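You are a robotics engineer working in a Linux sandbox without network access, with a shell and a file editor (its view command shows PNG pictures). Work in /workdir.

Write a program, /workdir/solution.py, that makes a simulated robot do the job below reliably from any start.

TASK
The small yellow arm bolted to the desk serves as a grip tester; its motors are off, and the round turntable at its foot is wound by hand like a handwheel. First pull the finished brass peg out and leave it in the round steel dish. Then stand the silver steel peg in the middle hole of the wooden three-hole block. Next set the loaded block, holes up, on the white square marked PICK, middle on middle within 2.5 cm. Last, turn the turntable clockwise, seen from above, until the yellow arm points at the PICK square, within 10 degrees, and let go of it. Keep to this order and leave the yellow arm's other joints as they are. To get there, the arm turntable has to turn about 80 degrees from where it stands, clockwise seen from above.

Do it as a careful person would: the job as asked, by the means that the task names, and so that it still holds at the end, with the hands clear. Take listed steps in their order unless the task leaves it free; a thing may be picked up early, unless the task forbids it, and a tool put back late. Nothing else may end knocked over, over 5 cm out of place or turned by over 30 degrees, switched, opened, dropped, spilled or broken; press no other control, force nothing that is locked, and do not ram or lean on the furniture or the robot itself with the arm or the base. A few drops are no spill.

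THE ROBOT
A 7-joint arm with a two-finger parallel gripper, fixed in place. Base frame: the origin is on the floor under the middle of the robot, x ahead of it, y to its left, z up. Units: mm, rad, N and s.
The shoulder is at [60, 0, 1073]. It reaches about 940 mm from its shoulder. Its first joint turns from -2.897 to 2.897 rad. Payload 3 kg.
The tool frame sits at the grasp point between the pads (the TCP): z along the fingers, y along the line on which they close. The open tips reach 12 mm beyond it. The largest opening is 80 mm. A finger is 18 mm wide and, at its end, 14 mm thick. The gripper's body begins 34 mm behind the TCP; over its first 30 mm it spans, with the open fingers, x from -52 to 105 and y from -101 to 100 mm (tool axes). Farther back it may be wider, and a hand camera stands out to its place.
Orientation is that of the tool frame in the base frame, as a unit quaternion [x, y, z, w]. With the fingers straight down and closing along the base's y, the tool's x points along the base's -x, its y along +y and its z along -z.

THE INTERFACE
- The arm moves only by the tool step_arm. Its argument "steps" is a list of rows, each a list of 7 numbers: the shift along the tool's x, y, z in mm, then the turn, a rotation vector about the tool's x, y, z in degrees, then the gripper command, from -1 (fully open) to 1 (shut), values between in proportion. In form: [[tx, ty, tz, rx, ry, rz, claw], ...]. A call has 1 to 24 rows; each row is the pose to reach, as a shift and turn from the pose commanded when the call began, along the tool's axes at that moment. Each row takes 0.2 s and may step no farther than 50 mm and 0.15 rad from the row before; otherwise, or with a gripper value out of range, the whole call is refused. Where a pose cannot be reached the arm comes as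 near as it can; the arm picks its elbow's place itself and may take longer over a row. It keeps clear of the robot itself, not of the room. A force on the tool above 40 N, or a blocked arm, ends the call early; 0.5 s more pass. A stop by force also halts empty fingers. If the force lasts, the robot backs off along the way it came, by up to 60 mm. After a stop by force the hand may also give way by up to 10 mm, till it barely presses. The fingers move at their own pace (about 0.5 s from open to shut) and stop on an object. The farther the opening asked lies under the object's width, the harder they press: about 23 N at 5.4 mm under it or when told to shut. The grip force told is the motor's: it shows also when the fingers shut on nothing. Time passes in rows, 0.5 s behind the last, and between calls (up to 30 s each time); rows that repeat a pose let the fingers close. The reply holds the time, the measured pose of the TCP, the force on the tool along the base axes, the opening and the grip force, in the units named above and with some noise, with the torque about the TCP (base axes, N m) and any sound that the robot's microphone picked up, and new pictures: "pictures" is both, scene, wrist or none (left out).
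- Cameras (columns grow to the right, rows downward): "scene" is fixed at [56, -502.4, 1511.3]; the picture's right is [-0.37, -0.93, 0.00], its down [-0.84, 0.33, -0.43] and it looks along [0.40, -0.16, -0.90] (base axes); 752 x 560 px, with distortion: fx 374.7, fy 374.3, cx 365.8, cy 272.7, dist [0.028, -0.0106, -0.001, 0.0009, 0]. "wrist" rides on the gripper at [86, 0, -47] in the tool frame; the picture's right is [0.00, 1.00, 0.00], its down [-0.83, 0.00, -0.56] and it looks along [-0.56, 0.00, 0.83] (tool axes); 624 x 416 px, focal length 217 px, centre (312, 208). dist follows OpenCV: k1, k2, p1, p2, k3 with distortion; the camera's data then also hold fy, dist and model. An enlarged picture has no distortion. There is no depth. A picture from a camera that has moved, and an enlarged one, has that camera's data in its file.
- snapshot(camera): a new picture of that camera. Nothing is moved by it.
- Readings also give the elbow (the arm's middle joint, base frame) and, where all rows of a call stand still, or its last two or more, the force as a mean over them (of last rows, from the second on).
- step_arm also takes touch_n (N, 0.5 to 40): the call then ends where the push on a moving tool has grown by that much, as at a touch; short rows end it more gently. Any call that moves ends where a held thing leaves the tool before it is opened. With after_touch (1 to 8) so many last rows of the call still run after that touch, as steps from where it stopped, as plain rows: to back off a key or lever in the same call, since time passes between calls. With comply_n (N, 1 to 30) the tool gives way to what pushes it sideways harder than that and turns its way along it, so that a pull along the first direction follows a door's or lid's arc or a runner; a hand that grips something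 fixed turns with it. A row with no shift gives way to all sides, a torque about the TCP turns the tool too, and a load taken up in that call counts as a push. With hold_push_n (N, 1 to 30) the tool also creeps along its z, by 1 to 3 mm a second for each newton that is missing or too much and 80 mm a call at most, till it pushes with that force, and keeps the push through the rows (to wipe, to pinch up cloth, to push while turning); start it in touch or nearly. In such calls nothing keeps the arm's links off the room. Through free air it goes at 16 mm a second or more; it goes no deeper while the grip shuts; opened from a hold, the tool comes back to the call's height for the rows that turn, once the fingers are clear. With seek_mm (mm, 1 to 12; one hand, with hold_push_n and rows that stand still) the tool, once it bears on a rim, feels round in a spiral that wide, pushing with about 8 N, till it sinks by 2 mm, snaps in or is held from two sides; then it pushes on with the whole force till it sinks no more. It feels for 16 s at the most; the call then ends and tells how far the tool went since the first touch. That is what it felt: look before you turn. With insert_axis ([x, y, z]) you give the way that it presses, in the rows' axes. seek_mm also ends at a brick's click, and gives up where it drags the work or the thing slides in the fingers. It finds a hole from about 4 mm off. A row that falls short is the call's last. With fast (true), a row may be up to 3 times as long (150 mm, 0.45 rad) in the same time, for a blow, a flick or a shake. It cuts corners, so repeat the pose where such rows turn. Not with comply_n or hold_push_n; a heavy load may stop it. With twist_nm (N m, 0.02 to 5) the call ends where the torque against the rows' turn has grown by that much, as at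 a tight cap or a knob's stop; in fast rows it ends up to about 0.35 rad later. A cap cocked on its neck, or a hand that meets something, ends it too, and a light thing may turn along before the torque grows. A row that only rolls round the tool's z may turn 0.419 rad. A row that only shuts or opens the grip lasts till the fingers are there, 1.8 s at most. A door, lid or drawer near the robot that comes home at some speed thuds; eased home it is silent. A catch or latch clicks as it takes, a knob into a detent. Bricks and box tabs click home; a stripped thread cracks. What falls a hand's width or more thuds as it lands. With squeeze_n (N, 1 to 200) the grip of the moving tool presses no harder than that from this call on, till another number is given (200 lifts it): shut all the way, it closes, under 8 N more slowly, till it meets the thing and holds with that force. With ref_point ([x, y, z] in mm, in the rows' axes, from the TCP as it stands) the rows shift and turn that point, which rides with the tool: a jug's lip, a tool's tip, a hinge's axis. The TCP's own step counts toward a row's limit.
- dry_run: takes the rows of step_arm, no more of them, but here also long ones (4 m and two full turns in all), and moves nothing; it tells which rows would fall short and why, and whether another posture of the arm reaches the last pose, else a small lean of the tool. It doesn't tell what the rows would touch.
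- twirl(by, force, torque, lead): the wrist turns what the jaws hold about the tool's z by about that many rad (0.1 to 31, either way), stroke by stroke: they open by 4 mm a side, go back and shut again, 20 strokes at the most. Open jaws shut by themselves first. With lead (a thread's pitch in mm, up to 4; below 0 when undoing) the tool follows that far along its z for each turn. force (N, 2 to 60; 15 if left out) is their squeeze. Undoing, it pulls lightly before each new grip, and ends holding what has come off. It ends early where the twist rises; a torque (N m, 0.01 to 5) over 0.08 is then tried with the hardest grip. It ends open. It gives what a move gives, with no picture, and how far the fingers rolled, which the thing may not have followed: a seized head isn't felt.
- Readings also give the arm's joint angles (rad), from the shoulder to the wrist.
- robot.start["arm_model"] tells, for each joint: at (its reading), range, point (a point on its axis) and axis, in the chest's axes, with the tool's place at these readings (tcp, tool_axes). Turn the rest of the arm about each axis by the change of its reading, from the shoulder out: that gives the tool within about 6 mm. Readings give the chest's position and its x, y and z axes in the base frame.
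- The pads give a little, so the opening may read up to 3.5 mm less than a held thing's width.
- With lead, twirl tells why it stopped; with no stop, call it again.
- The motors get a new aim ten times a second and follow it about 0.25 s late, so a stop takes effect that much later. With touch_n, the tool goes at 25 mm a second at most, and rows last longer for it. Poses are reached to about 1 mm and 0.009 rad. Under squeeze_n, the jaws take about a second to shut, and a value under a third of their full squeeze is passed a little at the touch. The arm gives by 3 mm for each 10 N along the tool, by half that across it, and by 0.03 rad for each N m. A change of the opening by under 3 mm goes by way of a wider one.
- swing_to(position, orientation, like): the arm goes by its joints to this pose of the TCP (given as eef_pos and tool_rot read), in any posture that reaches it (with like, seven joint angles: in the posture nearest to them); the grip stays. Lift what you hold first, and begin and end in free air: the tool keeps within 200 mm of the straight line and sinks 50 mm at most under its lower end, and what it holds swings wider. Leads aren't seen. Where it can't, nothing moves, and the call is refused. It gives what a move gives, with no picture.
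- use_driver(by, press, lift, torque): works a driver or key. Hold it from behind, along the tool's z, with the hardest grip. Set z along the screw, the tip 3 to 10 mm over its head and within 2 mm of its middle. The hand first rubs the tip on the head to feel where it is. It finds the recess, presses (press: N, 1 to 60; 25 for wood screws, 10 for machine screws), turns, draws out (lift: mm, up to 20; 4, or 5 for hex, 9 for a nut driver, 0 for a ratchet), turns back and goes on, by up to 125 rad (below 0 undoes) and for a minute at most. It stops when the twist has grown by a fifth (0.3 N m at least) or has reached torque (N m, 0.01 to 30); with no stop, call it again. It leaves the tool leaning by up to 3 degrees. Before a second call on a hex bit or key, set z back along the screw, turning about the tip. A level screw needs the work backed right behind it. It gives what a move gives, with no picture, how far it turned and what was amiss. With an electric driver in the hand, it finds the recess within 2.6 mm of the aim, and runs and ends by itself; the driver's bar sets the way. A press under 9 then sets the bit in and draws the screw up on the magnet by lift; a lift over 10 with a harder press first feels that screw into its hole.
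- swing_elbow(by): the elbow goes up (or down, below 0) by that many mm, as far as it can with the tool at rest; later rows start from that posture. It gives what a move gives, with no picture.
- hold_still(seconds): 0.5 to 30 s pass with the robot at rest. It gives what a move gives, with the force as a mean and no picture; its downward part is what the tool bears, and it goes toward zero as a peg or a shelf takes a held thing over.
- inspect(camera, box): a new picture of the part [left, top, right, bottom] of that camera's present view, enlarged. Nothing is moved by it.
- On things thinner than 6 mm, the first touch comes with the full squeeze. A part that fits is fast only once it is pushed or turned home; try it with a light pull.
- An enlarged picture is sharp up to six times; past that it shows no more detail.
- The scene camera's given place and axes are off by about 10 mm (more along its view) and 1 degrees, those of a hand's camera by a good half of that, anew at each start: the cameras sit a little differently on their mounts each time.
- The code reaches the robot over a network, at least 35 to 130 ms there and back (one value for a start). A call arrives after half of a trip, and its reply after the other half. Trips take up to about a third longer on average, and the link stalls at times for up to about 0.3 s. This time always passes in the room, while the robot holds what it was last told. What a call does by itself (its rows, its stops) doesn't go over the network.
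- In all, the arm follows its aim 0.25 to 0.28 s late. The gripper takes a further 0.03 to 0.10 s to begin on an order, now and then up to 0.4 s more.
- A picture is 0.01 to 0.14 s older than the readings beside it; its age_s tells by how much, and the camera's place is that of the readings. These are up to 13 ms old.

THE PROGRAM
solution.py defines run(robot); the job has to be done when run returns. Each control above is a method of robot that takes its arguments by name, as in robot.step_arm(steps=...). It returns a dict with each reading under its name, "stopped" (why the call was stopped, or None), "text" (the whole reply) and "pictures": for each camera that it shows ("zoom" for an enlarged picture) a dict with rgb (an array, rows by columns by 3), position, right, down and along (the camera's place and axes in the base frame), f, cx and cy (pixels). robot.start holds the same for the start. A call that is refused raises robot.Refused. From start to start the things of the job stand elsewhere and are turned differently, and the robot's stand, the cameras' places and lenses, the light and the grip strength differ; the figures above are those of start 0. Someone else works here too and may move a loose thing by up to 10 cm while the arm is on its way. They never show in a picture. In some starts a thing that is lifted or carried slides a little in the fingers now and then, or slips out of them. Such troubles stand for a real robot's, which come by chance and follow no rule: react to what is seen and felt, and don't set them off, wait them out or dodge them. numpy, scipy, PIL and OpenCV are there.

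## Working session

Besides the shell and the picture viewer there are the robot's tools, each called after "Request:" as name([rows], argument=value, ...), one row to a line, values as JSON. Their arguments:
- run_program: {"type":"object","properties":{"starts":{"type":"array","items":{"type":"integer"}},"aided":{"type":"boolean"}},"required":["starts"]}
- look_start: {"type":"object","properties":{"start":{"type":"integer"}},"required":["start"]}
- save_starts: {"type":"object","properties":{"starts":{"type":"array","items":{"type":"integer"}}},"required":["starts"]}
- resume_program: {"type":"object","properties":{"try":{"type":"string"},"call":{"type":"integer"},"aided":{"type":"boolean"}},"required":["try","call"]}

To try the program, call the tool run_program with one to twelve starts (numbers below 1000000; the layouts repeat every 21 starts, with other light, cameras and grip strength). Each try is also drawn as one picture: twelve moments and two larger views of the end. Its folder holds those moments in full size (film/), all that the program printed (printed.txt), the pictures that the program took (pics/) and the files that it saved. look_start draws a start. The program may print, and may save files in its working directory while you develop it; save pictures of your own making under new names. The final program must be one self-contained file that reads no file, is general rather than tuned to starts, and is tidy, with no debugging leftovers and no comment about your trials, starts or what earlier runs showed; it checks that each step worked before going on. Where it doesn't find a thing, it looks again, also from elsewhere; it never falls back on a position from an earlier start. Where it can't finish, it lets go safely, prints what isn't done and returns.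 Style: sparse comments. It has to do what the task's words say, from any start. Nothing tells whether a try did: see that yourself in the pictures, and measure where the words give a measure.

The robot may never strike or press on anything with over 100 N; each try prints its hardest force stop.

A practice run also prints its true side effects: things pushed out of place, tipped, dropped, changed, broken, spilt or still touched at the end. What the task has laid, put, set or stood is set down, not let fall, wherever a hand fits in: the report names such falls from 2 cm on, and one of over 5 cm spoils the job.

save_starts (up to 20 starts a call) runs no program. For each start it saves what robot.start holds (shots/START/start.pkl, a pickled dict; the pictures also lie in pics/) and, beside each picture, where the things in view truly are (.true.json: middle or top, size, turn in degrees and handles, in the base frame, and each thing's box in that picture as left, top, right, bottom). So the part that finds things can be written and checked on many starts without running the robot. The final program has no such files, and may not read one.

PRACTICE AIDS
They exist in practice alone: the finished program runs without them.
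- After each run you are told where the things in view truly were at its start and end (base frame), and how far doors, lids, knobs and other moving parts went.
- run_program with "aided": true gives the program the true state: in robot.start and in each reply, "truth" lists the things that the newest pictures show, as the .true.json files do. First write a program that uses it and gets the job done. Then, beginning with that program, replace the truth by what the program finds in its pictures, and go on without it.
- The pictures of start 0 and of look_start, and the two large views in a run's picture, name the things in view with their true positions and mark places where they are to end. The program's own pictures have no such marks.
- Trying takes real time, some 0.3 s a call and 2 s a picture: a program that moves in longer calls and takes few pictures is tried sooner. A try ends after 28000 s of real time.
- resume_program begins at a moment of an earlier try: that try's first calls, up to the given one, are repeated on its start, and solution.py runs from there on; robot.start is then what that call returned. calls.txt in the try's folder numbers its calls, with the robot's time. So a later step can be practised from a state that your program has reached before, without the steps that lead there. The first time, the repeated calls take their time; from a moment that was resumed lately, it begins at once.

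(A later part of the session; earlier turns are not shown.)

View /workdir/dev/a.png

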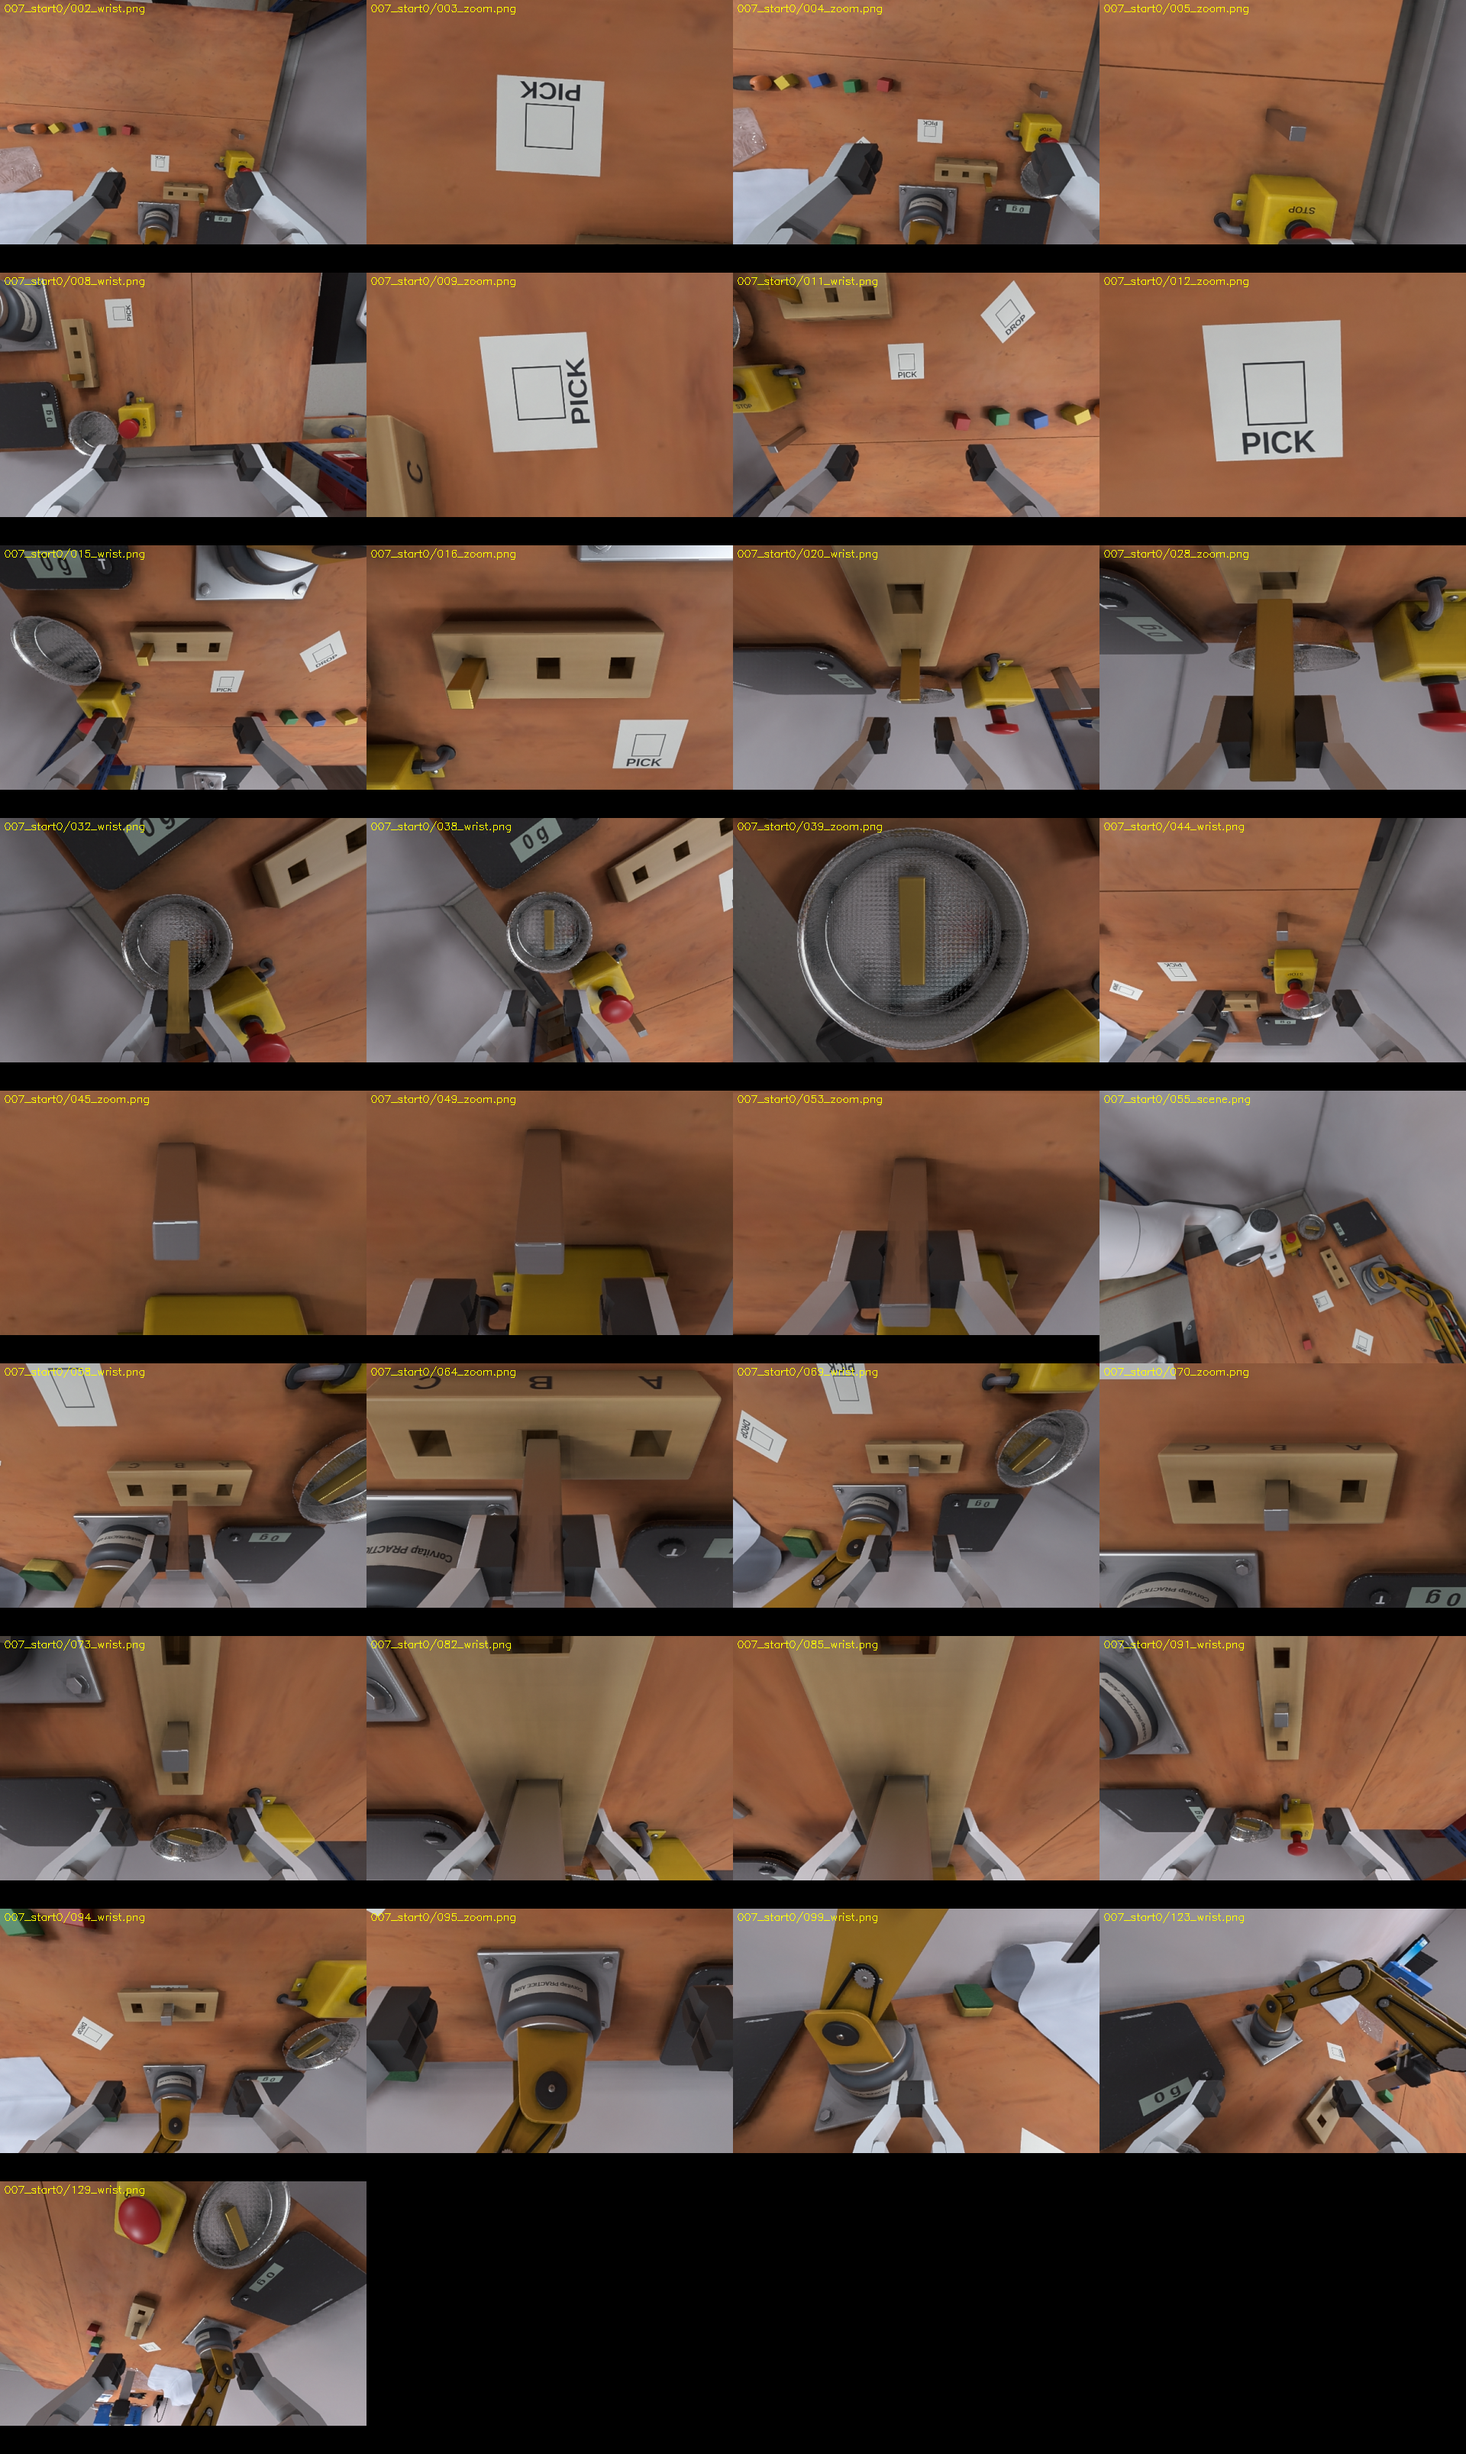

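```bash
cd /workdir && ls -la . dev runs && cat dev/p1_motion.py
```

```text
.:
total 48
drwxr-xr-x  7 agent agent  4096 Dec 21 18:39 .
drwxr-xr-x 22 root  root   4096 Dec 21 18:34 ..
drwxr-xr-x  2 agent agent  4096 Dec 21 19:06 dev
drwxr-xr-x  2 agent agent  4096 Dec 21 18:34 pics
drwxr-xr-x  9 agent agent  4096 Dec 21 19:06 runs
drwxr-xr-x 23 agent agent  4096 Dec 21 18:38 shots
-rw-r--r--  1 agent agent 20217 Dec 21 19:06 solution.py
drwxr-xr-x  3 agent agent  4096 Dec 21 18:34 start0

dev:
total 19064
drwxr-xr-x 2 agent agent    4096 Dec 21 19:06 .
drwxr-xr-x 7 agent agent    4096 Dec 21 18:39 ..
-rw-r--r-- 1 agent agent 5692960 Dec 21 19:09 a.png
-rw-r--r-- 1 agent agent 2992787 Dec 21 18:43 b.png
-rw-r--r-- 1 agent agent    2044 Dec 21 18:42 base0.py
-rw-r--r-- 1 agent agent     159 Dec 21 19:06 notes.py
-rw-r--r-- 1 agent agent    3197 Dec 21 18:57 o1.txt
-rw-r--r-- 1 agent agent    3203 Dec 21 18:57 o2.txt
-rw-r--r-- 1 agent agent    8719 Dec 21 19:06 p1_motion.py
-rw-r--r-- 1 agent agent   11498 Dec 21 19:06 p3_aided.py
-rw-r--r-- 1 agent agent    2087 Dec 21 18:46 panda.py
-rw-r--r-- 1 agent agent    3992 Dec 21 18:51 plan2.py
-rw-r--r-- 1 agent agent    1746 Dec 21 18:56 plan3.py
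-rw-r--r-- 1 agent agent    3382 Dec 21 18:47 plan_tt.py
-rw-r--r-- 1 agent agent     761 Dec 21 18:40 sheet.py
-rw-r--r-- 1 agent agent 3080108 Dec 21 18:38 sheet0.png
-rw-r--r-- 1 agent agent 2928600 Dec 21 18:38 sheet1.png
-rw-r--r-- 1 agent agent 3167388 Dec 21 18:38 sheet2.png
-rw-r--r-- 1 agent agent 1578354 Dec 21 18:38 sheet3.png
-rw-r--r-- 1 agent agent    2578 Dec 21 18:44 tri.py

runs:
total 36
drwxr-xr-x 9 agent agent 4096 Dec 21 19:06 .
drwxr-xr-x 7 agent agent 4096 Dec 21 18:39 ..
drwxr-xr-x 4 agent agent 4096 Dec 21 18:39 003_start13
drwxr-xr-x 4 agent agent 4096 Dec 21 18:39 003_start3
drwxr-xr-x 4 agent agent 4096 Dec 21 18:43 004_start3
drwxr-xr-x 4 agent agent 4096 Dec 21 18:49 005_start3
drwxr-xr-x 4 agent agent 4096 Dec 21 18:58 006_start16
drwxr-xr-x 4 agent agent 4096 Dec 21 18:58 006_start5
drwxr-xr-x 4 agent agent 4096 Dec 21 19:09 007_start0
"""Brass peg into the dish, steel peg into the block, block onto PICK, yellow arm turned to PICK."""
import itertools

import cv2
import numpy as np
from scipy import ndimage
from scipy.optimize import least_squares
from scipy.spatial.transform import Rotation

DEG = np.pi / 180
UP = np.array([0.0, 0.0, 1.0])
SHOULDER = np.array([60.0, 0.0, 1073.0])

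# Sizes in mm.
DESK = 760.0
PEG = np.array([14.0, 14.0, 60.0])
BLOCK = np.array([150.0, 50.0, 26.0])
HOLE, HOLE_PITCH, HOLE_DEPTH = 16.0, 50.0, 20.0
BLOCK_TOP = DESK + BLOCK[2]
DISH_RADIUS, DISH_RIM, DISH_FLOOR = 59.0, DESK + 34, DESK + 3
KNOB_RADIUS, KNOB_TOP = 21.0, DESK + 83
STICKER = 64.0


class Retry(Exception):
    """The step in hand did not work; look again and start it over."""


class GiveUp(Exception):
    """The job cannot be finished."""


# ---------------------------------------------------------------- geometry

def turn(vector):
    return Rotation.from_rotvec(vector).as_matrix()


def turn_of(matrix):
    return Rotation.from_matrix(matrix).as_rotvec()


def rz(angle):
    c, s = np.cos(angle), np.sin(angle)
    return np.array([[c, -s, 0], [s, c, 0], [0, 0, 1]])


def wrap(angle, period=2 * np.pi):
    return (angle + period / 2) % period - period / 2


def azimuth(vector):
    return np.arctan2(vector[1], vector[0])


def at(point, z):
    return np.array([point[0], point[1], z], float)


def apart(a, b):
    return np.hypot(a[0] - b[0], a[1] - b[1])


def tool(heading, lean=0.0):
    """Fingers down, the camera looking toward `heading`, the fingers leaning that way by `lean`."""
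    return rz(heading) @ turn([0, -lean, 0]) @ np.diag([-1.0, 1.0, -1.0])


def tilt_and_heading(p, R):
    """Splits an orientation; the heading is unwrapped into the range of the last joint."""
    axis = np.cross(-UP, R[:, 2])
    sine = np.linalg.norm(axis)
    tilt = axis * np.arctan2(sine, -R[2, 2]) / max(sine, 1e-9)
    middle = azimuth(p - 207 * R[:, 2] - SHOULDER) + 45 * DEG
    return tilt, middle + wrap(azimuth(-(turn(-tilt) @ R)[:, 0]) - middle)


def between(a, b, step, turn_step=0.13):
    """Evenly spaced poses after pose a, up to pose b."""
    (tilt_a, head_a), (tilt_b, head_b) = tilt_and_heading(*a), tilt_and_heading(*b)
    swing = np.hypot(np.linalg.norm(tilt_b - tilt_a), head_b - head_a)
    count = int(np.ceil(max(np.linalg.norm(b[0] - a[0]) / step, swing / turn_step, 1)))
    return [(a[0] + s * (b[0] - a[0]), turn(tilt_a + s * (tilt_b - tilt_a)) @ tool(head_a + s * (head_b - head_a)))
            for s in np.arange(1, count + 1) / count]


def chain(poses, step, turn_step=0.13):
    return [pose for a, b in zip(poses, poses[1:]) for pose in between(a, b, step, turn_step)]


def raised(pose, by):
    return pose[0] + by * UP, pose[1]


def within_reach(p, R):
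    flange = p - 207 * R[:, 2]
    inward = SHOULDER - flange
    inward = inward - R[:, 2] * (inward @ R[:, 2])
    stretch = np.linalg.norm(flange + 88 * inward / np.linalg.norm(inward) - SHOULDER)
    twist = tilt_and_heading(p, R)[1] - azimuth(flange - SHOULDER)
    return 225 < stretch < 706 and -108 * DEG < twist < 198 * DEG


def swing_between(a, b):
    return abs(tilt_and_heading(*a)[1] - tilt_and_heading(*b)[1])


class Box:
    def __init__(self, centre, size, R=np.eye(3)):
        self.centre, self.half, self.R = np.array(centre, float), np.array(size, float) / 2, R

    def distance(self, points):
        q = np.abs((points - self.centre) @ self.R) - self.half
        return np.linalg.norm(np.maximum(q, 0), axis=-1) + np.minimum(q.max(-1), 0)

    def corners(self):
        return np.array(list(itertools.product((-1, 1), repeat=3))) * self.half @ self.R.T + self.centre

    def surface(self, spacing=6.0):
        axes = [np.linspace(-h, h, int(2 * h / spacing) + 2) for h in self.half]
        grid = np.stack(np.meshgrid(*axes), -1).reshape(-1, 3)
        return grid[(np.abs(grid) >= self.half - 1e-6).any(1)] @ self.R.T + self.centre

    def placed(self, p, R):
        return Box(p + R @ self.centre, 2 * self.half, R @ self.R)

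    def seen_from(self, p, R):
        return Box((self.centre - p) @ R, 2 * self.half, R.T @ self.R)


def ring(centre, radius, z, count=60):
    angles = np.arange(count) * 2 * np.pi / count
    return np.c_[centre[0] + radius * np.cos(angles), centre[1] + radius * np.sin(angles), np.full(count, z)]


HAND = [Box([0, 0, -49], [44, 202, 30]), Box([0, 0, -82], [64, 204, 36]), Box([-36, 0, -64], [32, 36, 52]),
        Box([94, 0, -58], [28, 28, 28], turn([0, -34 * DEG, 0])), Box([60, 0, -80], [76, 12, 14], turn([0, -30 * DEG, 0])),
        Box([0, 0, -130], [90, 180, 60]), Box([0, 0, -225], [110, 110, 130])]


def fingers(opening):
    return [box for side in (-1, 1) for box in (Box([0, side * (opening / 2 + 7), 1], [18, 14, 22]),
                                                Box([0, side * (opening / 2 + 16), -22], [20, 22, 24]))]


def clearance(pose, boxes, points, floor=True):
    """Least distance from boxes that ride on the tool to the points and to the desk."""
    p, R = pose
    near = (points[np.linalg.norm(points - p + 60 * R[:, 2], axis=1) < 240] - p) @ R
    gaps = [box.distance(near).min() for box in boxes if len(near)]
    if floor:
        gaps += [p[2] + R[2] @ box.centre - np.abs(R[2] @ box.R) @ box.half - DESK for box in boxes]
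    return min(gaps, default=np.inf)


# ---------------------------------------------------------------- motion

class Arm:
    def __init__(self, robot):
        self.robot = robot
        self.read(robot.start)
        self.aim = self.pose
        self.claw = -1.0 if self.width > 75 else 1.0

    def read(self, reply):
        self.p = np.array(reply["eef_pos"], float)
        self.R = Rotation.from_quat(reply["tool_rot"]).as_matrix()
        self.pose = (self.p, self.R)
        self.width = reply["grip_width"]
        self.force = np.array(reply["contact_force"], float)
        self.joints = np.array(reply["joint angles"], float)
        self.stopped = reply["stopped"]

    def rows(self, poses):
        p0, R0 = self.aim
        return [[float(v) for v in (*((p - p0) @ R0), *turn_of(R0.T @ R) / DEG, self.claw)] for p, R in poses]

    def step(self, poses, **options):
        """Runs the poses; False if the arm was stopped on the way."""
        for first in range(0, len(poses), 20):
            part = poses[first:first + 20]
            self.read(self.robot.step_arm(steps=self.rows(part), **options))
            self.aim = self.pose if self.stopped else part[-1]
            if self.stopped:
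                return False
        return True

    def go(self, *poses, step=45.0, turn_step=0.13):
        """A move through free air."""
        if not self.step(chain([self.aim, *poses], step, turn_step)):
            raise Retry(f"a move was stopped: {self.stopped}")
        p, R = self.aim
        if np.linalg.norm(self.p - p) > 8:
            self.aim = self.pose
            raise Retry("the arm fell short of a pose")
        self.aim = ((p + self.p) / 2, turn(turn_of(self.R @ R.T) / 2) @ R)

    def offset(self, pose):
        """The aim that brings the measured pose to `pose`."""
        return self.aim[0] + pose[0] - self.p, pose[1] @ self.R.T @ self.aim[1]

    def settle(self, pose, tolerance=0.4, tries=4):
        for attempt in range(tries):
            if apart(self.p, pose[0]) < tolerance and abs(self.p[2] - pose[0][2]) < 2:
                break
            gain = 1.0 if attempt == 0 else 0.6
            p, R = self.offset(pose)
            self.step(between(self.aim, (self.aim[0] + gain * (p - self.aim[0]), R if attempt == 0 else self.aim[1]), 10))

    def feel(self, shift, force, step=3.0):
        """Moves by `shift` or until a touch; True on a touch."""
        return not self.step(between(self.aim, (self.aim[0] + shift, self.aim[1]), step), touch_n=force)

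    def grip(self, opening, rows=3):
        self.claw = float(np.clip(1 - opening / 40, -1, 1))
        self.step([self.aim] * rows)

    def can_follow(self, *poses):
        path = chain([self.aim, *poses], 150, 0.6)
        reply = self.robot.dry_run(steps=self.rows(path[-24:]))
        return "would fall short: row" not in reply["text"]

    def swing(self, pose):
        """Goes to the pose by the joints, into the plain elbow-up posture."""
        bearing = azimuth(pose[0] - SHOULDER)
        like = [bearing, 0.0, 0.0, 2.0, 0.0, 1.2, bearing - tilt_and_heading(*pose)[1]]
        try:
            self.read(self.robot.swing_to(position=pose[0].tolist(), like=[float(q) for q in like],
                                          orientation=Rotation.from_matrix(pose[1]).as_quat().tolist()))
            self.aim = self.pose
        except self.robot.Refused:
            self.go(pose)
```

```bash
cd /workdir && cat dev/p3_aided.py && cat dev/notes.py dev/sheet.py dev/tri.py
```

```text
import json
LOG=open('log.jsonl','w')
def log(*a):
    LOG.write(json.dumps(['note',' '.join(str(np.round(x,2)) if isinstance(x,(np.ndarray,float)) else str(x) for x in a)])+'\n'); LOG.flush()
class Spy:
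    def __init__(s,r):
        s.r=r; s.start=r.start; s.Refused=r.Refused; s.T={}; s.n=0; s.take(r.start)
    def take(s,o):
        cubes=[t for t in o.get('truth',[]) if t['name']=='test cube']
        for t in o.get('truth',[]):
            if t['name']!='test cube': s.T[t['name']]=t
        for t in cubes: s.T['cube%d'%t['yaw']]=t
    def __getattr__(s,name):
        def f(**kw):
            o=getattr(s.r,name)(**kw); s.take(o); s.n+=1
            LOG.write(json.dumps([name,s.n,{k:v for k,v in kw.items() if k!='steps'},{k:v for k,v in o.items() if k not in('pictures','truth')},{k:v for k,v in s.T.items() if k in('brass peg','steel peg','peg block','steel parts dish','arm turntable','pick sticker','emergency stop knob')}])+'\n'); LOG.flush()
            return o
        return f
def wcam(arm):
    R=arm.R
    return arm.p+R@[86,0,-47],np.array([R@[0,1,0],R@[-.827,0,-.562],R@[-.562,0,.827]])
def zoom(robot,arm,P,r):
    c,M=wcam(arm); d=M@(np.array(P)-c); u,v=312+217.3*d[0]/d[2],208+217.3*d[1]/d[2]; h=max(35,r*217.3*np.linalg.norm(d)/d[2]**2); h=min(h,208)
    u=np.clip(u,1.5*h,624-1.5*h); v=np.clip(v,h,416-h)
    robot.inspect(camera='wrist',box=[int(u-1.5*h),int(v-h),int(u+1.5*h),int(v+h)])
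def run(real):
    robot=Spy(real); arm=Arm(robot); T=robot.T
    C=lambda n:np.array(T[n].get('centre',T[n].get('top')),float)
    Y=lambda n:T[n]['yaw']*DEG
    tt=C('arm turntable'); b=azimuth(tt-SHOULDER)
    def obstacles(*skip):
        D=azimuth(tt-C('pick sticker')); pts=[]
        e=at(tt,0)+rz(D)@[-260,250,0]
        pts+=[Box(at(e,788),[70,70,56],rz(D)).surface()]+[ring(e,r,843,30) for r in (21,14,7)]
        pts+=[ring(tt,55,820),ring(tt,55,790),Box(at(tt,860),[66,80,76],rz(D+260*DEG)).surface(),Box(at(tt,940)+rz(D+260*DEG)@[105,0,0],[250,70,160],rz(D+260*DEG)).surface(12)]
        pts+=[Box(at(tt,770)+rz(D)@[50,235,0],[170,140,20],rz(D)).surface(10)]
        for n,t in T.items():
            if n in skip: continue
            if n.startswith('cube') or n in('brass peg','steel peg','peg block'): pts.append(Box(t['centre'],t['size'],rz(Y(n))).surface())
            if n=='steel parts dish': pts+=[ring(C(n),59,794),ring(C(n),53,778),ring(C(n),47,766)]
        return np.vstack(pts)
    def best(cands,check):
        cands=sorted(cands,key=lambda c:c[0])
        for c in cands[:8]:
            if check(c): log('chose',c[0],c[2:],len(cands)); return c
            log('dry-run refused',c[0],c[2:])
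        raise GiveUp('no pose')
    def cost(g): return 4*max(0,14-g)+20*max(0,4-g)
    def room(pose,opening,pts,lifts=(0,15,35)): return min(clearance(raised(pose,h),HAND+fingers(opening),pts,floor=False) for h in lifts)
    def hover(P,heading,h,r):
        for lean in (0,15,30):
            hs=[x for x in heading if within_reach(at(P,P[2]+h),tool(x,lean*DEG))]
            if hs: break
        x=min(hs,key=lambda x:swing_between(arm.pose,(P,tool(x))))
        arm.go((at(arm.p,max(arm.p[2],890)),arm.R),(at(P,P[2]+h),tool(x,lean*DEG))); robot.snapshot(camera='wrist'); zoom(robot,arm,P,r)
    def carry(held,goal,pts,low):
        start=arm.pose; opts=[]
        mid=between(start,goal,1e9,1e9); d=goal[0]-start[0]; side=np.cross(UP,d); side/=np.linalg.norm(side)
        for off in (0,-60,60,-120,120):
            for z in np.arange(max(start[0][2],goal[0][2])+low,1000,10):
                a,c=(at(start[0],z),start[1]),(at(goal[0],z),goal[1])
                path=between(a,c,20,.15); n=len(path)
                path=[(p+side*off*np.sin(np.pi*(i+1)/n),R) for i,(p,R) in enumerate(path)]
                if all(clearance(q,HAND+fingers(arm.width)+[held],pts)>9 for q in [a]+path):
                    if all(within_reach(*q) for q in path[::3]+[c]): opts.append((z+abs(off)*.15,[a]+path,off,z))
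                    break
        o=min(opts,key=lambda o:o[0]); log('carry',o[2:])
        arm.go(*o[1],step=30)
    try:
        polar=lambda r,a,z:at(SHOULDER+rz(b+a*DEG)@[r,0,0],z)
        arm.swing((polar(500,6,1080),tool(b+6*DEG,-22*DEG))); log('swing',arm.joints,arm.stopped)
        for pose in (None,(polar(560,20,1010),tool(b+90*DEG,-25*DEG)),(polar(620,-2,930),tool(b+180*DEG,-15*DEG))):
            if pose: arm.go(pose)
            robot.snapshot(camera='wrist')
            zoom(robot,arm,C('pick sticker'),55)
            if pose is None:
                zoom(robot,arm,at(tt,880),170); zoom(robot,arm,C('steel peg'),110)
        hs=lambda n:[Y(n)+k*np.pi/2 for k in range(4)]
        # brass
        hover(at(C('peg block'),786),hs('peg block')[1::2],140,85)
        pts=obstacles('brass peg'); P=C('brass peg'); cands=[]
        for h in hs('brass peg'):
            for lean in (36,30,20):
                pose=(at(P,816),tool(h,lean*DEG))
                if within_reach(*pose) and within_reach(*raised(pose,80)):
                    g=min(room(pose,32,pts),clearance(pose,HAND,pts)); cands.append((cost(g)+(36-lean)*1.5+3*swing_between(arm.pose,pose),pose,round(h/DEG),lean,round(g)))
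        _,pose,_,lean,_=best(cands,lambda c:arm.can_follow(raised(c[1],80),c[1]))
        arm.claw=1-32/40; arm.go(raised(pose,80),raised(pose,32)); robot.snapshot(camera='wrist'); arm.settle(raised(pose,32),.7,2)
        log('touch',arm.feel(-32*UP,4,5)); arm.grip(0); log('width',arm.width)
        held=Box(P,PEG,rz(Y('brass peg'))).seen_from(*arm.pose)
        arm.go(raised(arm.aim,32),step=8); zoom(robot,arm,arm.p-20*UP,45)
        pts=obstacles('brass peg'); Dc=C('steel parts dish'); cands=[]
        for h in np.arange(0,360,15)*DEG:
            for l2 in (-28,-22,-15,-8):
                R=tool(h,l2*DEG); o=held.placed(np.zeros(3),R); p=at(Dc-o.centre,DISH_FLOOR-o.corners()[:,2].min())
                if within_reach(p,R) and within_reach(p+60*UP,R):
                    g=room((p,R),26,pts); cands.append((cost(g)+max(0,62-lean+l2)*1.5+3*swing_between(arm.pose,(p,R)),(p,R),round(h/DEG),l2,round(g)))
        _,pose,*_=best(cands,lambda c:arm.can_follow(raised(c[1],60),c[1]))
        carry(held,pose,pts,0); robot.snapshot(camera='wrist')
        arm.go(raised(pose,12),step=20); log('touch',arm.feel(-20*UP,3,2),arm.p-pose[0]); arm.grip(26); arm.go(raised(arm.aim,90),step=25); arm.claw=-1
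        robot.snapshot(camera='wrist'); zoom(robot,arm,Dc,70)
        # steel
        P=C('steel peg'); pts=obstacles('steel peg'); cands=[]
        for h in hs('steel peg'):
            pose=(at(P,809),tool(h))
            if within_reach(*pose):
                g=room(pose,32,pts); cands.append((cost(g)+3*swing_between(arm.pose,pose),pose,round(h/DEG),round(g)))
        _,pose,*_=best(cands,lambda c:arm.can_follow(raised(c[1],100),c[1]))
        arm.go(raised(pose,100)); robot.snapshot(camera='wrist'); P=C('steel peg'); zoom(robot,arm,P+15*UP,40); P=C('steel peg')
        pose=(at(P,809),tool(azimuth(-pose[1][:,0])+wrap(Y('steel peg')-azimuth(-pose[1][:,0]),np.pi/2)))
        arm.claw=1-32/40; arm.go(raised(pose,32)); arm.settle(raised(pose,32)); zoom(robot,arm,P+15*UP,40)
        log('touch',arm.feel(-32*UP,4,5),arm.p-pose[0]); arm.grip(0); log('width',arm.width)
        held=Box(P,PEG,rz(Y('steel peg'))).seen_from(*arm.pose); zoom(robot,arm,arm.p-20*UP,45)
        arm.go(raised(arm.aim,15),step=8); robot.snapshot(camera='scene')
        for k in range(2):
            B=C('peg block'); cands=[]
            for h in hs('peg block'):
                R=tool(h); p=at(B,816)-R@held.centre
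                if within_reach(p,R): cands.append((3*swing_between(arm.pose,(p,R)),(p,R),round(h/DEG)))
            _,pose,*_=best(cands,lambda c:arm.can_follow(raised(c[1],20),c[1]))
            if k==0: carry(held,raised(pose,22),obstacles('steel peg'),0); robot.snapshot(camera='wrist')
        arm.go(raised(pose,6),step=15); arm.settle(raised(pose,4),.3); log('err',arm.p-pose[0]); zoom(robot,arm,arm.p-25*UP,45)
        log('touch',arm.feel(-29*UP,4,2),arm.p-pose[0]); arm.grip(30); arm.go(raised(arm.aim,100),step=25); arm.claw=-1
        robot.snapshot(camera='wrist'); zoom(robot,arm,C('peg block'),85)
        # block
        B=C('peg block'); pts=obstacles('peg block'); cands=[]
        for h in hs('peg block')[::2]:
            for off in (-38,38,44):
                for op in (72,62):
                    pose=(at(B,777)+rz(h)@[off,0,0],tool(h))
                    if within_reach(*pose):
                        g=room(pose,op,pts); cands.append((cost(g)+(72-op)*.5+abs(off)*.5+3*swing_between(arm.pose,pose),pose,round(h/DEG),off,op,round(g)))
        _,pose,_,_,op,_=best(cands,lambda c:arm.can_follow(raised(c[1],100),c[1]))
        arm.claw=1-op/40; arm.go(raised(pose,110),raised(pose,60)); robot.snapshot(camera='wrist'); arm.go(raised(pose,25)); arm.settle(raised(pose,25),.7,2)
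        log('touch',arm.feel(-25*UP,4,5),arm.p-pose[0]); arm.grip(0); log('width',arm.width)
        held=Box(B,BLOCK,rz(Y('peg block'))).seen_from(*arm.pose)
        arm.go(raised(arm.aim,15),step=8); robot.snapshot(camera='wrist')
        pts=obstacles('peg block','steel peg'); cands=[]
        for h in np.arange(0,360,15)*DEG+azimuth(-arm.R[:,0]):
            R=tool(h); p=at(C('pick sticker'),773)-R@held.centre
            if within_reach(p,R):
                g=min(room((p,R),66,pts),clearance((p,R),[held],pts,False)); cands.append((cost(g)+10*swing_between(arm.pose,(p,R)),(p,R),round(h/DEG),round(g)))
        _,pose,*_=best(cands,lambda c:arm.can_follow(raised(c[1],40),c[1]))
        carry(held,pose,pts,0); robot.snapshot(camera='wrist')
        arm.go(raised(pose,8),step=15); log('touch',arm.feel(-16*UP,5,2),arm.p-pose[0]); arm.grip(66); arm.go(raised(arm.aim,130),step=25); arm.claw=-1
        robot.snapshot(camera='wrist')
        # turntable
        D=azimuth(tt-C('pick sticker')); c=at(tt,0)
        def stroke(th,lead=0,out=0):
            y,p,s=[np.interp(th,[2,25,45,60,80],v) for v in ([-47,-44,-37,-28,-12],[75,76,79,80,78],[158,162,173,180,180])]
            R=tool(D+y*DEG,p*DEG)@rz(s*DEG)
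            return c+rz(D+(180+th)*DEG)@[32+lead,-34,846]-R@[0,-14,np.interp(th,[0,80],[6,1])+out],R
        arm.go((c+rz(D)@[-230,20,930],tool(D,0))); robot.snapshot(camera='wrist'); zoom(robot,arm,at(tt,820),110)
        arm.claw=1
        arm.go((c+rz(D)@[-230,40,970],tool(D+np.pi)),(c+rz(D)@[-190,40,930],tool(D-.45,.9)@rz(np.pi)),stroke(80,8,50)); robot.snapshot(camera='wrist')
        arm.go(stroke(80,8),step=10); log('joints',arm.joints)
        for th in list(np.arange(78,4,-6))+[2,2]:
            ok=arm.step(between(arm.aim,arm.offset(stroke(th)),2.5,.05))
            now=T['arm turntable']['now']; A=rz(D+(180+now)*DEG)
            log('turn',th,now,'corner',(c+A@[32,-36,846]-arm.p)@arm.R,(c+A@[32,-30,846]-arm.p)@arm.R,'F',arm.force@A,arm.joints,arm.stopped)
        arm.step(between(arm.aim,(arm.p+stroke(2,7)[0]-stroke(2)[0],arm.R),3)); log('off',arm.force,T['arm turntable']['now'])
        arm.go(stroke(2,7,40),step=10); arm.claw=-1; arm.go((arm.p+rz(D)@[-60,110,90],arm.R)); robot.snapshot(camera='wrist')
        arm.go((c+rz(D)@[-220,220,1000],tool(D+200*DEG,-30*DEG)),(c+rz(D)@[-200,210,960],tool(D-65*DEG,10*DEG))); robot.snapshot(camera='wrist')
        print('done',T['arm turntable']['now'])
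    except (Retry,GiveUp) as e:
        print('FAILED',e); log('FAILED',e); robot.snapshot(camera='scene'); arm.grip(80); arm.go(raised(arm.aim,100)); robot.snapshot(camera='wrist')
import sys,json
for d in sys.argv[1:]:
    print('==',d)
    for l in open(d+'/log.jsonl'):
        r=json.loads(l)
        if r[0]=='note': print(r[1][:230])
import sys,cv2,numpy as np
def sheet(files,out,cols=2,w=752):
    ims=[]
    for f in files:
        im=cv2.imread(f) if isinstance(f,str) else f
        h=int(im.shape[0]*w/im.shape[1]); im=cv2.resize(im,(w,h),interpolation=cv2.INTER_AREA if w<im.shape[1] else cv2.INTER_CUBIC)
        if isinstance(f,str): cv2.putText(im,f.replace('runs/','').replace('pics/',''),(5,15),0,.45,(0,255,255),1)
        ims.append(im)
    H=max(i.shape[0] for i in ims)
    ims=[np.pad(i,((0,H-i.shape[0]),(0,0),(0,0))) for i in ims]
    while len(ims)%cols: ims.append(np.zeros_like(ims[0]))
    cv2.imwrite(out,np.vstack([np.hstack(ims[i:i+cols]) for i in range(0,len(ims),cols)]))
if __name__=='__main__':
    sheet(sys.argv[4:],sys.argv[1],int(sys.argv[2]),int(sys.argv[3]))
import json,numpy as np
from scipy.optimize import least_squares
from scipy.spatial.transform import Rotation as Rot
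def cam(f):
    c=json.load(open(f)); return {k:(np.array(v) if isinstance(v,list) else v) for k,v in c.items()}
def ray(c,u,v):
    d=c['along']+c['right']*(u-c['cx'])/c['f']+c['down']*(v-c['cy'])/c['f']; return d/np.linalg.norm(d)
def tri(obs):
    A=np.zeros((3,3));b=np.zeros(3)
    for c,u,v in obs:
        d=ray(c,u,v);M=np.eye(3)-np.outer(d,d);A+=M;b+=M@c['position']
    p=np.linalg.solve(A,b)
    return p,[round(float(np.linalg.norm(np.cross(p-c['position'],ray(c,u,v)))),1) for c,u,v in obs]
def onz(c,u,v,z):
    d=ray(c,u,v); return c['position']+d*(z-c['position'][2])/d[2]
if __name__=='__main__':
    D='runs/004_start3/pics/'
    C={n:cam(D+n+'_zoom.json') for n in('018','021','026')}
    off={'018':501,'021':1002,'026':1503}; k=624/752
    F={'bolt+':dict(a=(542,576),b=(320,1031),c=(629,1527)),'bolt-':dict(a=(215,575),b=(190,1185),c=(421,1545)),
    'rear':dict(a=(482,751),b=(362,1220),c=(588,1636)),'front':dict(a=(303,738),b=(253,1279),c=(483,1637)),'hub':dict(a=(399,882),b=(281,1380),c=(553,1708)),
    'plate-':dict(a=(181,541),b=(160,1178),c=(403,1527))}
    nm=dict(a='018',b='021',c='026')
    Rz=Rot.from_euler('z',-260,degrees=True).as_matrix()
    for n,o in F.items():
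        p,e=tri([(C[nm[x]],u*k,(v-off[nm[x]])*k) for x,(u,v) in o.items()]); print(n,np.round(p,1),e,'arm frame',np.round(Rz@(p-[900,80,0]),1))
    for n,(u,v) in dict(discL=(262,772),discR=(492,772),drumL=(243,722),drumR=(514,722)).items():
        c=C['018'];d=ray(c,u*k,(v-501)*k); q=np.array([900,80])-c['position'][:2]; dd=d[:2]/np.linalg.norm(d[:2]); t=q@dd
        print(n,dd[0]*q[1]-dd[1]*q[0], c['position'][2]+d[2]*t/np.linalg.norm(d[:2]))
    for n,(u,v,r) in dict(disclow=(378,710,50),disctop=(378,724,50),drumlow=(378,579,62)).items():
        c=C['018'];d=ray(c,u*k,(v-501)*k); print(n,c['position']+d*(900-r-c['position'][0])/d[0])
    print(Rz@(onz(C['021'],498*k,(1278-1002)*k,820)-[900,80,0]))
    c=C['026']; n=np.array([np.cos(np.radians(170)),np.sin(np.radians(170)),0])
    for nme,(u,v,o) in dict(cheektopR=(590,1730,38),cheektop=(560,1745,38),cheektopL=(512,1728,38),elbow=(421,1945,32),elbowtop=(421,1989,32),elbowR=(459,1955,32),wrist=(171,1943,30),wristL=(143,1943,30),tip=(185,1759,28),upF=(388,1893,32),upF0=(502,1700,32),upR0=(566,1746,32),foreLow=(300,1907,28),foreTop=(300,1979,28)).items():
        d=ray(c,u*k,(v-1503)*k); t=(o-(c['position']-[900,80,0])@n)/(d@n); print(nme,np.round(Rz@(c['position']+t*d-[900,80,0]),1))
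```

```bash
cd /workdir && ls runs/007_start0 runs/007_start0/pics | head -120 && cat runs/007_start0/pics/002_wrist.json; echo; cat shots/3/pics/000_scene.true.json | head -c 6000; python3 -c "
import pickle
s=pickle.load(open('shots/3/start.pkl','rb'))
print(s.keys()); print({k:v for k,v in s['pictures']['scene'].items() if k!='rgb'}); print({k:v for k,v in s['pictures']['wrist'].items() if k!='rgb'})"
```

```text
runs/007_start0:
calls.txt
film
film.png
log.jsonl
pics
printed.txt
solution.py

runs/007_start0/pics:
000_scene.json
000_scene.png
000_wrist.json
000_wrist.png
002_wrist.json
002_wrist.png
003_zoom.json
003_zoom.png
004_zoom.json
004_zoom.png
005_zoom.json
005_zoom.png
008_wrist.json
008_wrist.png
009_zoom.json
009_zoom.png
011_wrist.json
011_wrist.png
012_zoom.json
012_zoom.png
015_wrist.json
015_wrist.png
016_zoom.json
016_zoom.png
020_wrist.json
020_wrist.png
028_zoom.json
028_zoom.png
032_wrist.json
032_wrist.png
038_wrist.json
038_wrist.png
039_zoom.json
039_zoom.png
044_wrist.json
044_wrist.png
045_zoom.json
045_zoom.png
049_zoom.json
049_zoom.png
053_zoom.json
053_zoom.png
055_scene.json
055_scene.png
058_wrist.json
058_wrist.png
064_zoom.json
064_zoom.png
069_wrist.json
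069_wrist.png
070_zoom.json
070_zoom.png
073_wrist.json
073_wrist.png
082_wrist.json
082_wrist.png
085_wrist.json
085_wrist.png
091_wrist.json
091_wrist.png
094_wrist.json
094_wrist.png
095_zoom.json
095_zoom.png
099_wrist.json
099_wrist.png
123_wrist.json
123_wrist.png
129_wrist.json
129_wrist.png
{"position": [89.8, -437.3, 1156.0], "right": [0.9975, 0.0712, 0.0002], "down": [0.0695, -0.9746, 0.2128], "along": [0.0154, -0.2122, -0.9771], "f": 217.3, "cx": 312.0, "cy": 208.0, "age_s": 0.038}
{"time_s": 0.0, "things": [{"name": "brass peg", "centre": [521.0, 149.0, 796.0], "size": [14.0, 14.0, 60.0], "yaw": -90.0, "tilt": 0, "foot_top_z": [766.0, 826.0], "box": [290, 333, 303, 355]}, {"name": "steel parts dish", "centre": [741.0, 302.0, 777.0], "size": [120.0, 117.0, 34.0], "yaw": 10.0, "tilt": 0, "foot_top_z": [760.0, 794.0], "box": [102, 345, 178, 408]}, {"name": "steel peg", "centre": [540.0, 310.0, 790.0], "size": [14.0, 14.0, 60.0], "yaw": -90.0, "tilt": 0, "foot_top_z": [760.0, 820.0], "box": [221, 407, 243, 437]}, {"name": "peg hole b", "top": [521.0, 99.0, 766.0], "size": [16.0, 16.0], "yaw": -90.0}, {"name": "peg block", "centre": [521.0, 99.0, 773.0], "size": [150.0, 50.0, 26.0], "yaw": -90.0, "tilt": 0, "foot_top_z": [760.0, 786.0], "box": [280, 304, 341, 374]}, {"name": "pick sticker", "top": [670.0, 80.0, 760.0], "size": [36.0, 36.0], "yaw": -90.0, "box": [237, 299, 277, 326]}, {"name": "arm turntable", "centre": [900.0, 80.0, 852.0], "moves": "turns", "axis": [0.0, 0.0, 1.0], "pivot": [900.0, 80.0, 820.0], "now": 80.0, "shut_open": [0.0, 90.0], "box": [135, 231, 188, 278]}, {"name": "test cube", "centre": [555.0, -164.0, 772.0], "size": [25.0, 25.0, 25.0], "yaw": -71.0, "tilt": 0, "foot_top_z": [760.0, 785.0], "box": [349, 249, 360, 263]}, {"name": "test cube",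 "centre": [563.0, -236.0, 772.0], "size": [25.0, 25.0, 25.0], "yaw": -57.0, "tilt": 0, "foot_top_z": [760.0, 785.0], "box": [358, 233, 368, 246]}, {"name": "test cube", "centre": [563.0, -92.0, 772.0], "size": [25.0, 25.0, 25.0], "yaw": -85.0, "tilt": 0, "foot_top_z": [760.0, 785.0], "box": [331, 265, 345, 280]}, {"name": "test cube", "centre": [555.0, -20.0, 772.0], "size": [25.0, 25.0, 25.0], "yaw": -99.0, "tilt": 0, "foot_top_z": [760.0, 785.0], "box": [319, 284, 334, 302]}, {"name": "cross screwdriver", "centre": [575.0, -380.0, 775.0], "size": [204.0, 34.0, 31.0], "yaw": -86.0, "tilt": 0, "foot_top_z": [760.0, 791.0], "handles": [[571.0, -324.0, 775.0]], "box": [363, 197, 391, 233]}]}dict_keys(['stopped', 'text', 'clock', 'eef_pos', 'tool_rot', 'contact_force', 'ft_torque', 'grip_width', 'gripper_force', 'joint angles', 'elbow', 'chest position', 'chest axes', 'pictures', 'arm_model'])
{'position': array([ 224.6,  489.6, 1355.1]), 'right': array([-0.9162, -0.4007,  0.    ]), 'down': array([-0.2615,  0.598 , -0.7576]), 'along': array([ 0.3036, -0.6941, -0.6527]), 'f': 374.7, 'cx': 365.8, 'cy': 272.7, 'fy': 374.3, 'dist': array([ 0.028 , -0.0106, -0.001 ,  0.0009,  0.    ]), 'model': 'radial', 'age_s': 0.085}
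{'position': array([ 265.3, -167.2, 1142.3]), 'right': array([-0.e+00,  1.e+00,  4.e-04]), 'down': array([ 8.272e-01, -2.000e-04,  5.620e-01]), 'along': array([ 5.620e-01,  3.000e-04, -8.272e-01]), 'f': 217.3, 'cx': 312.0, 'cy': 208.0, 'age_s': 0.104}
```

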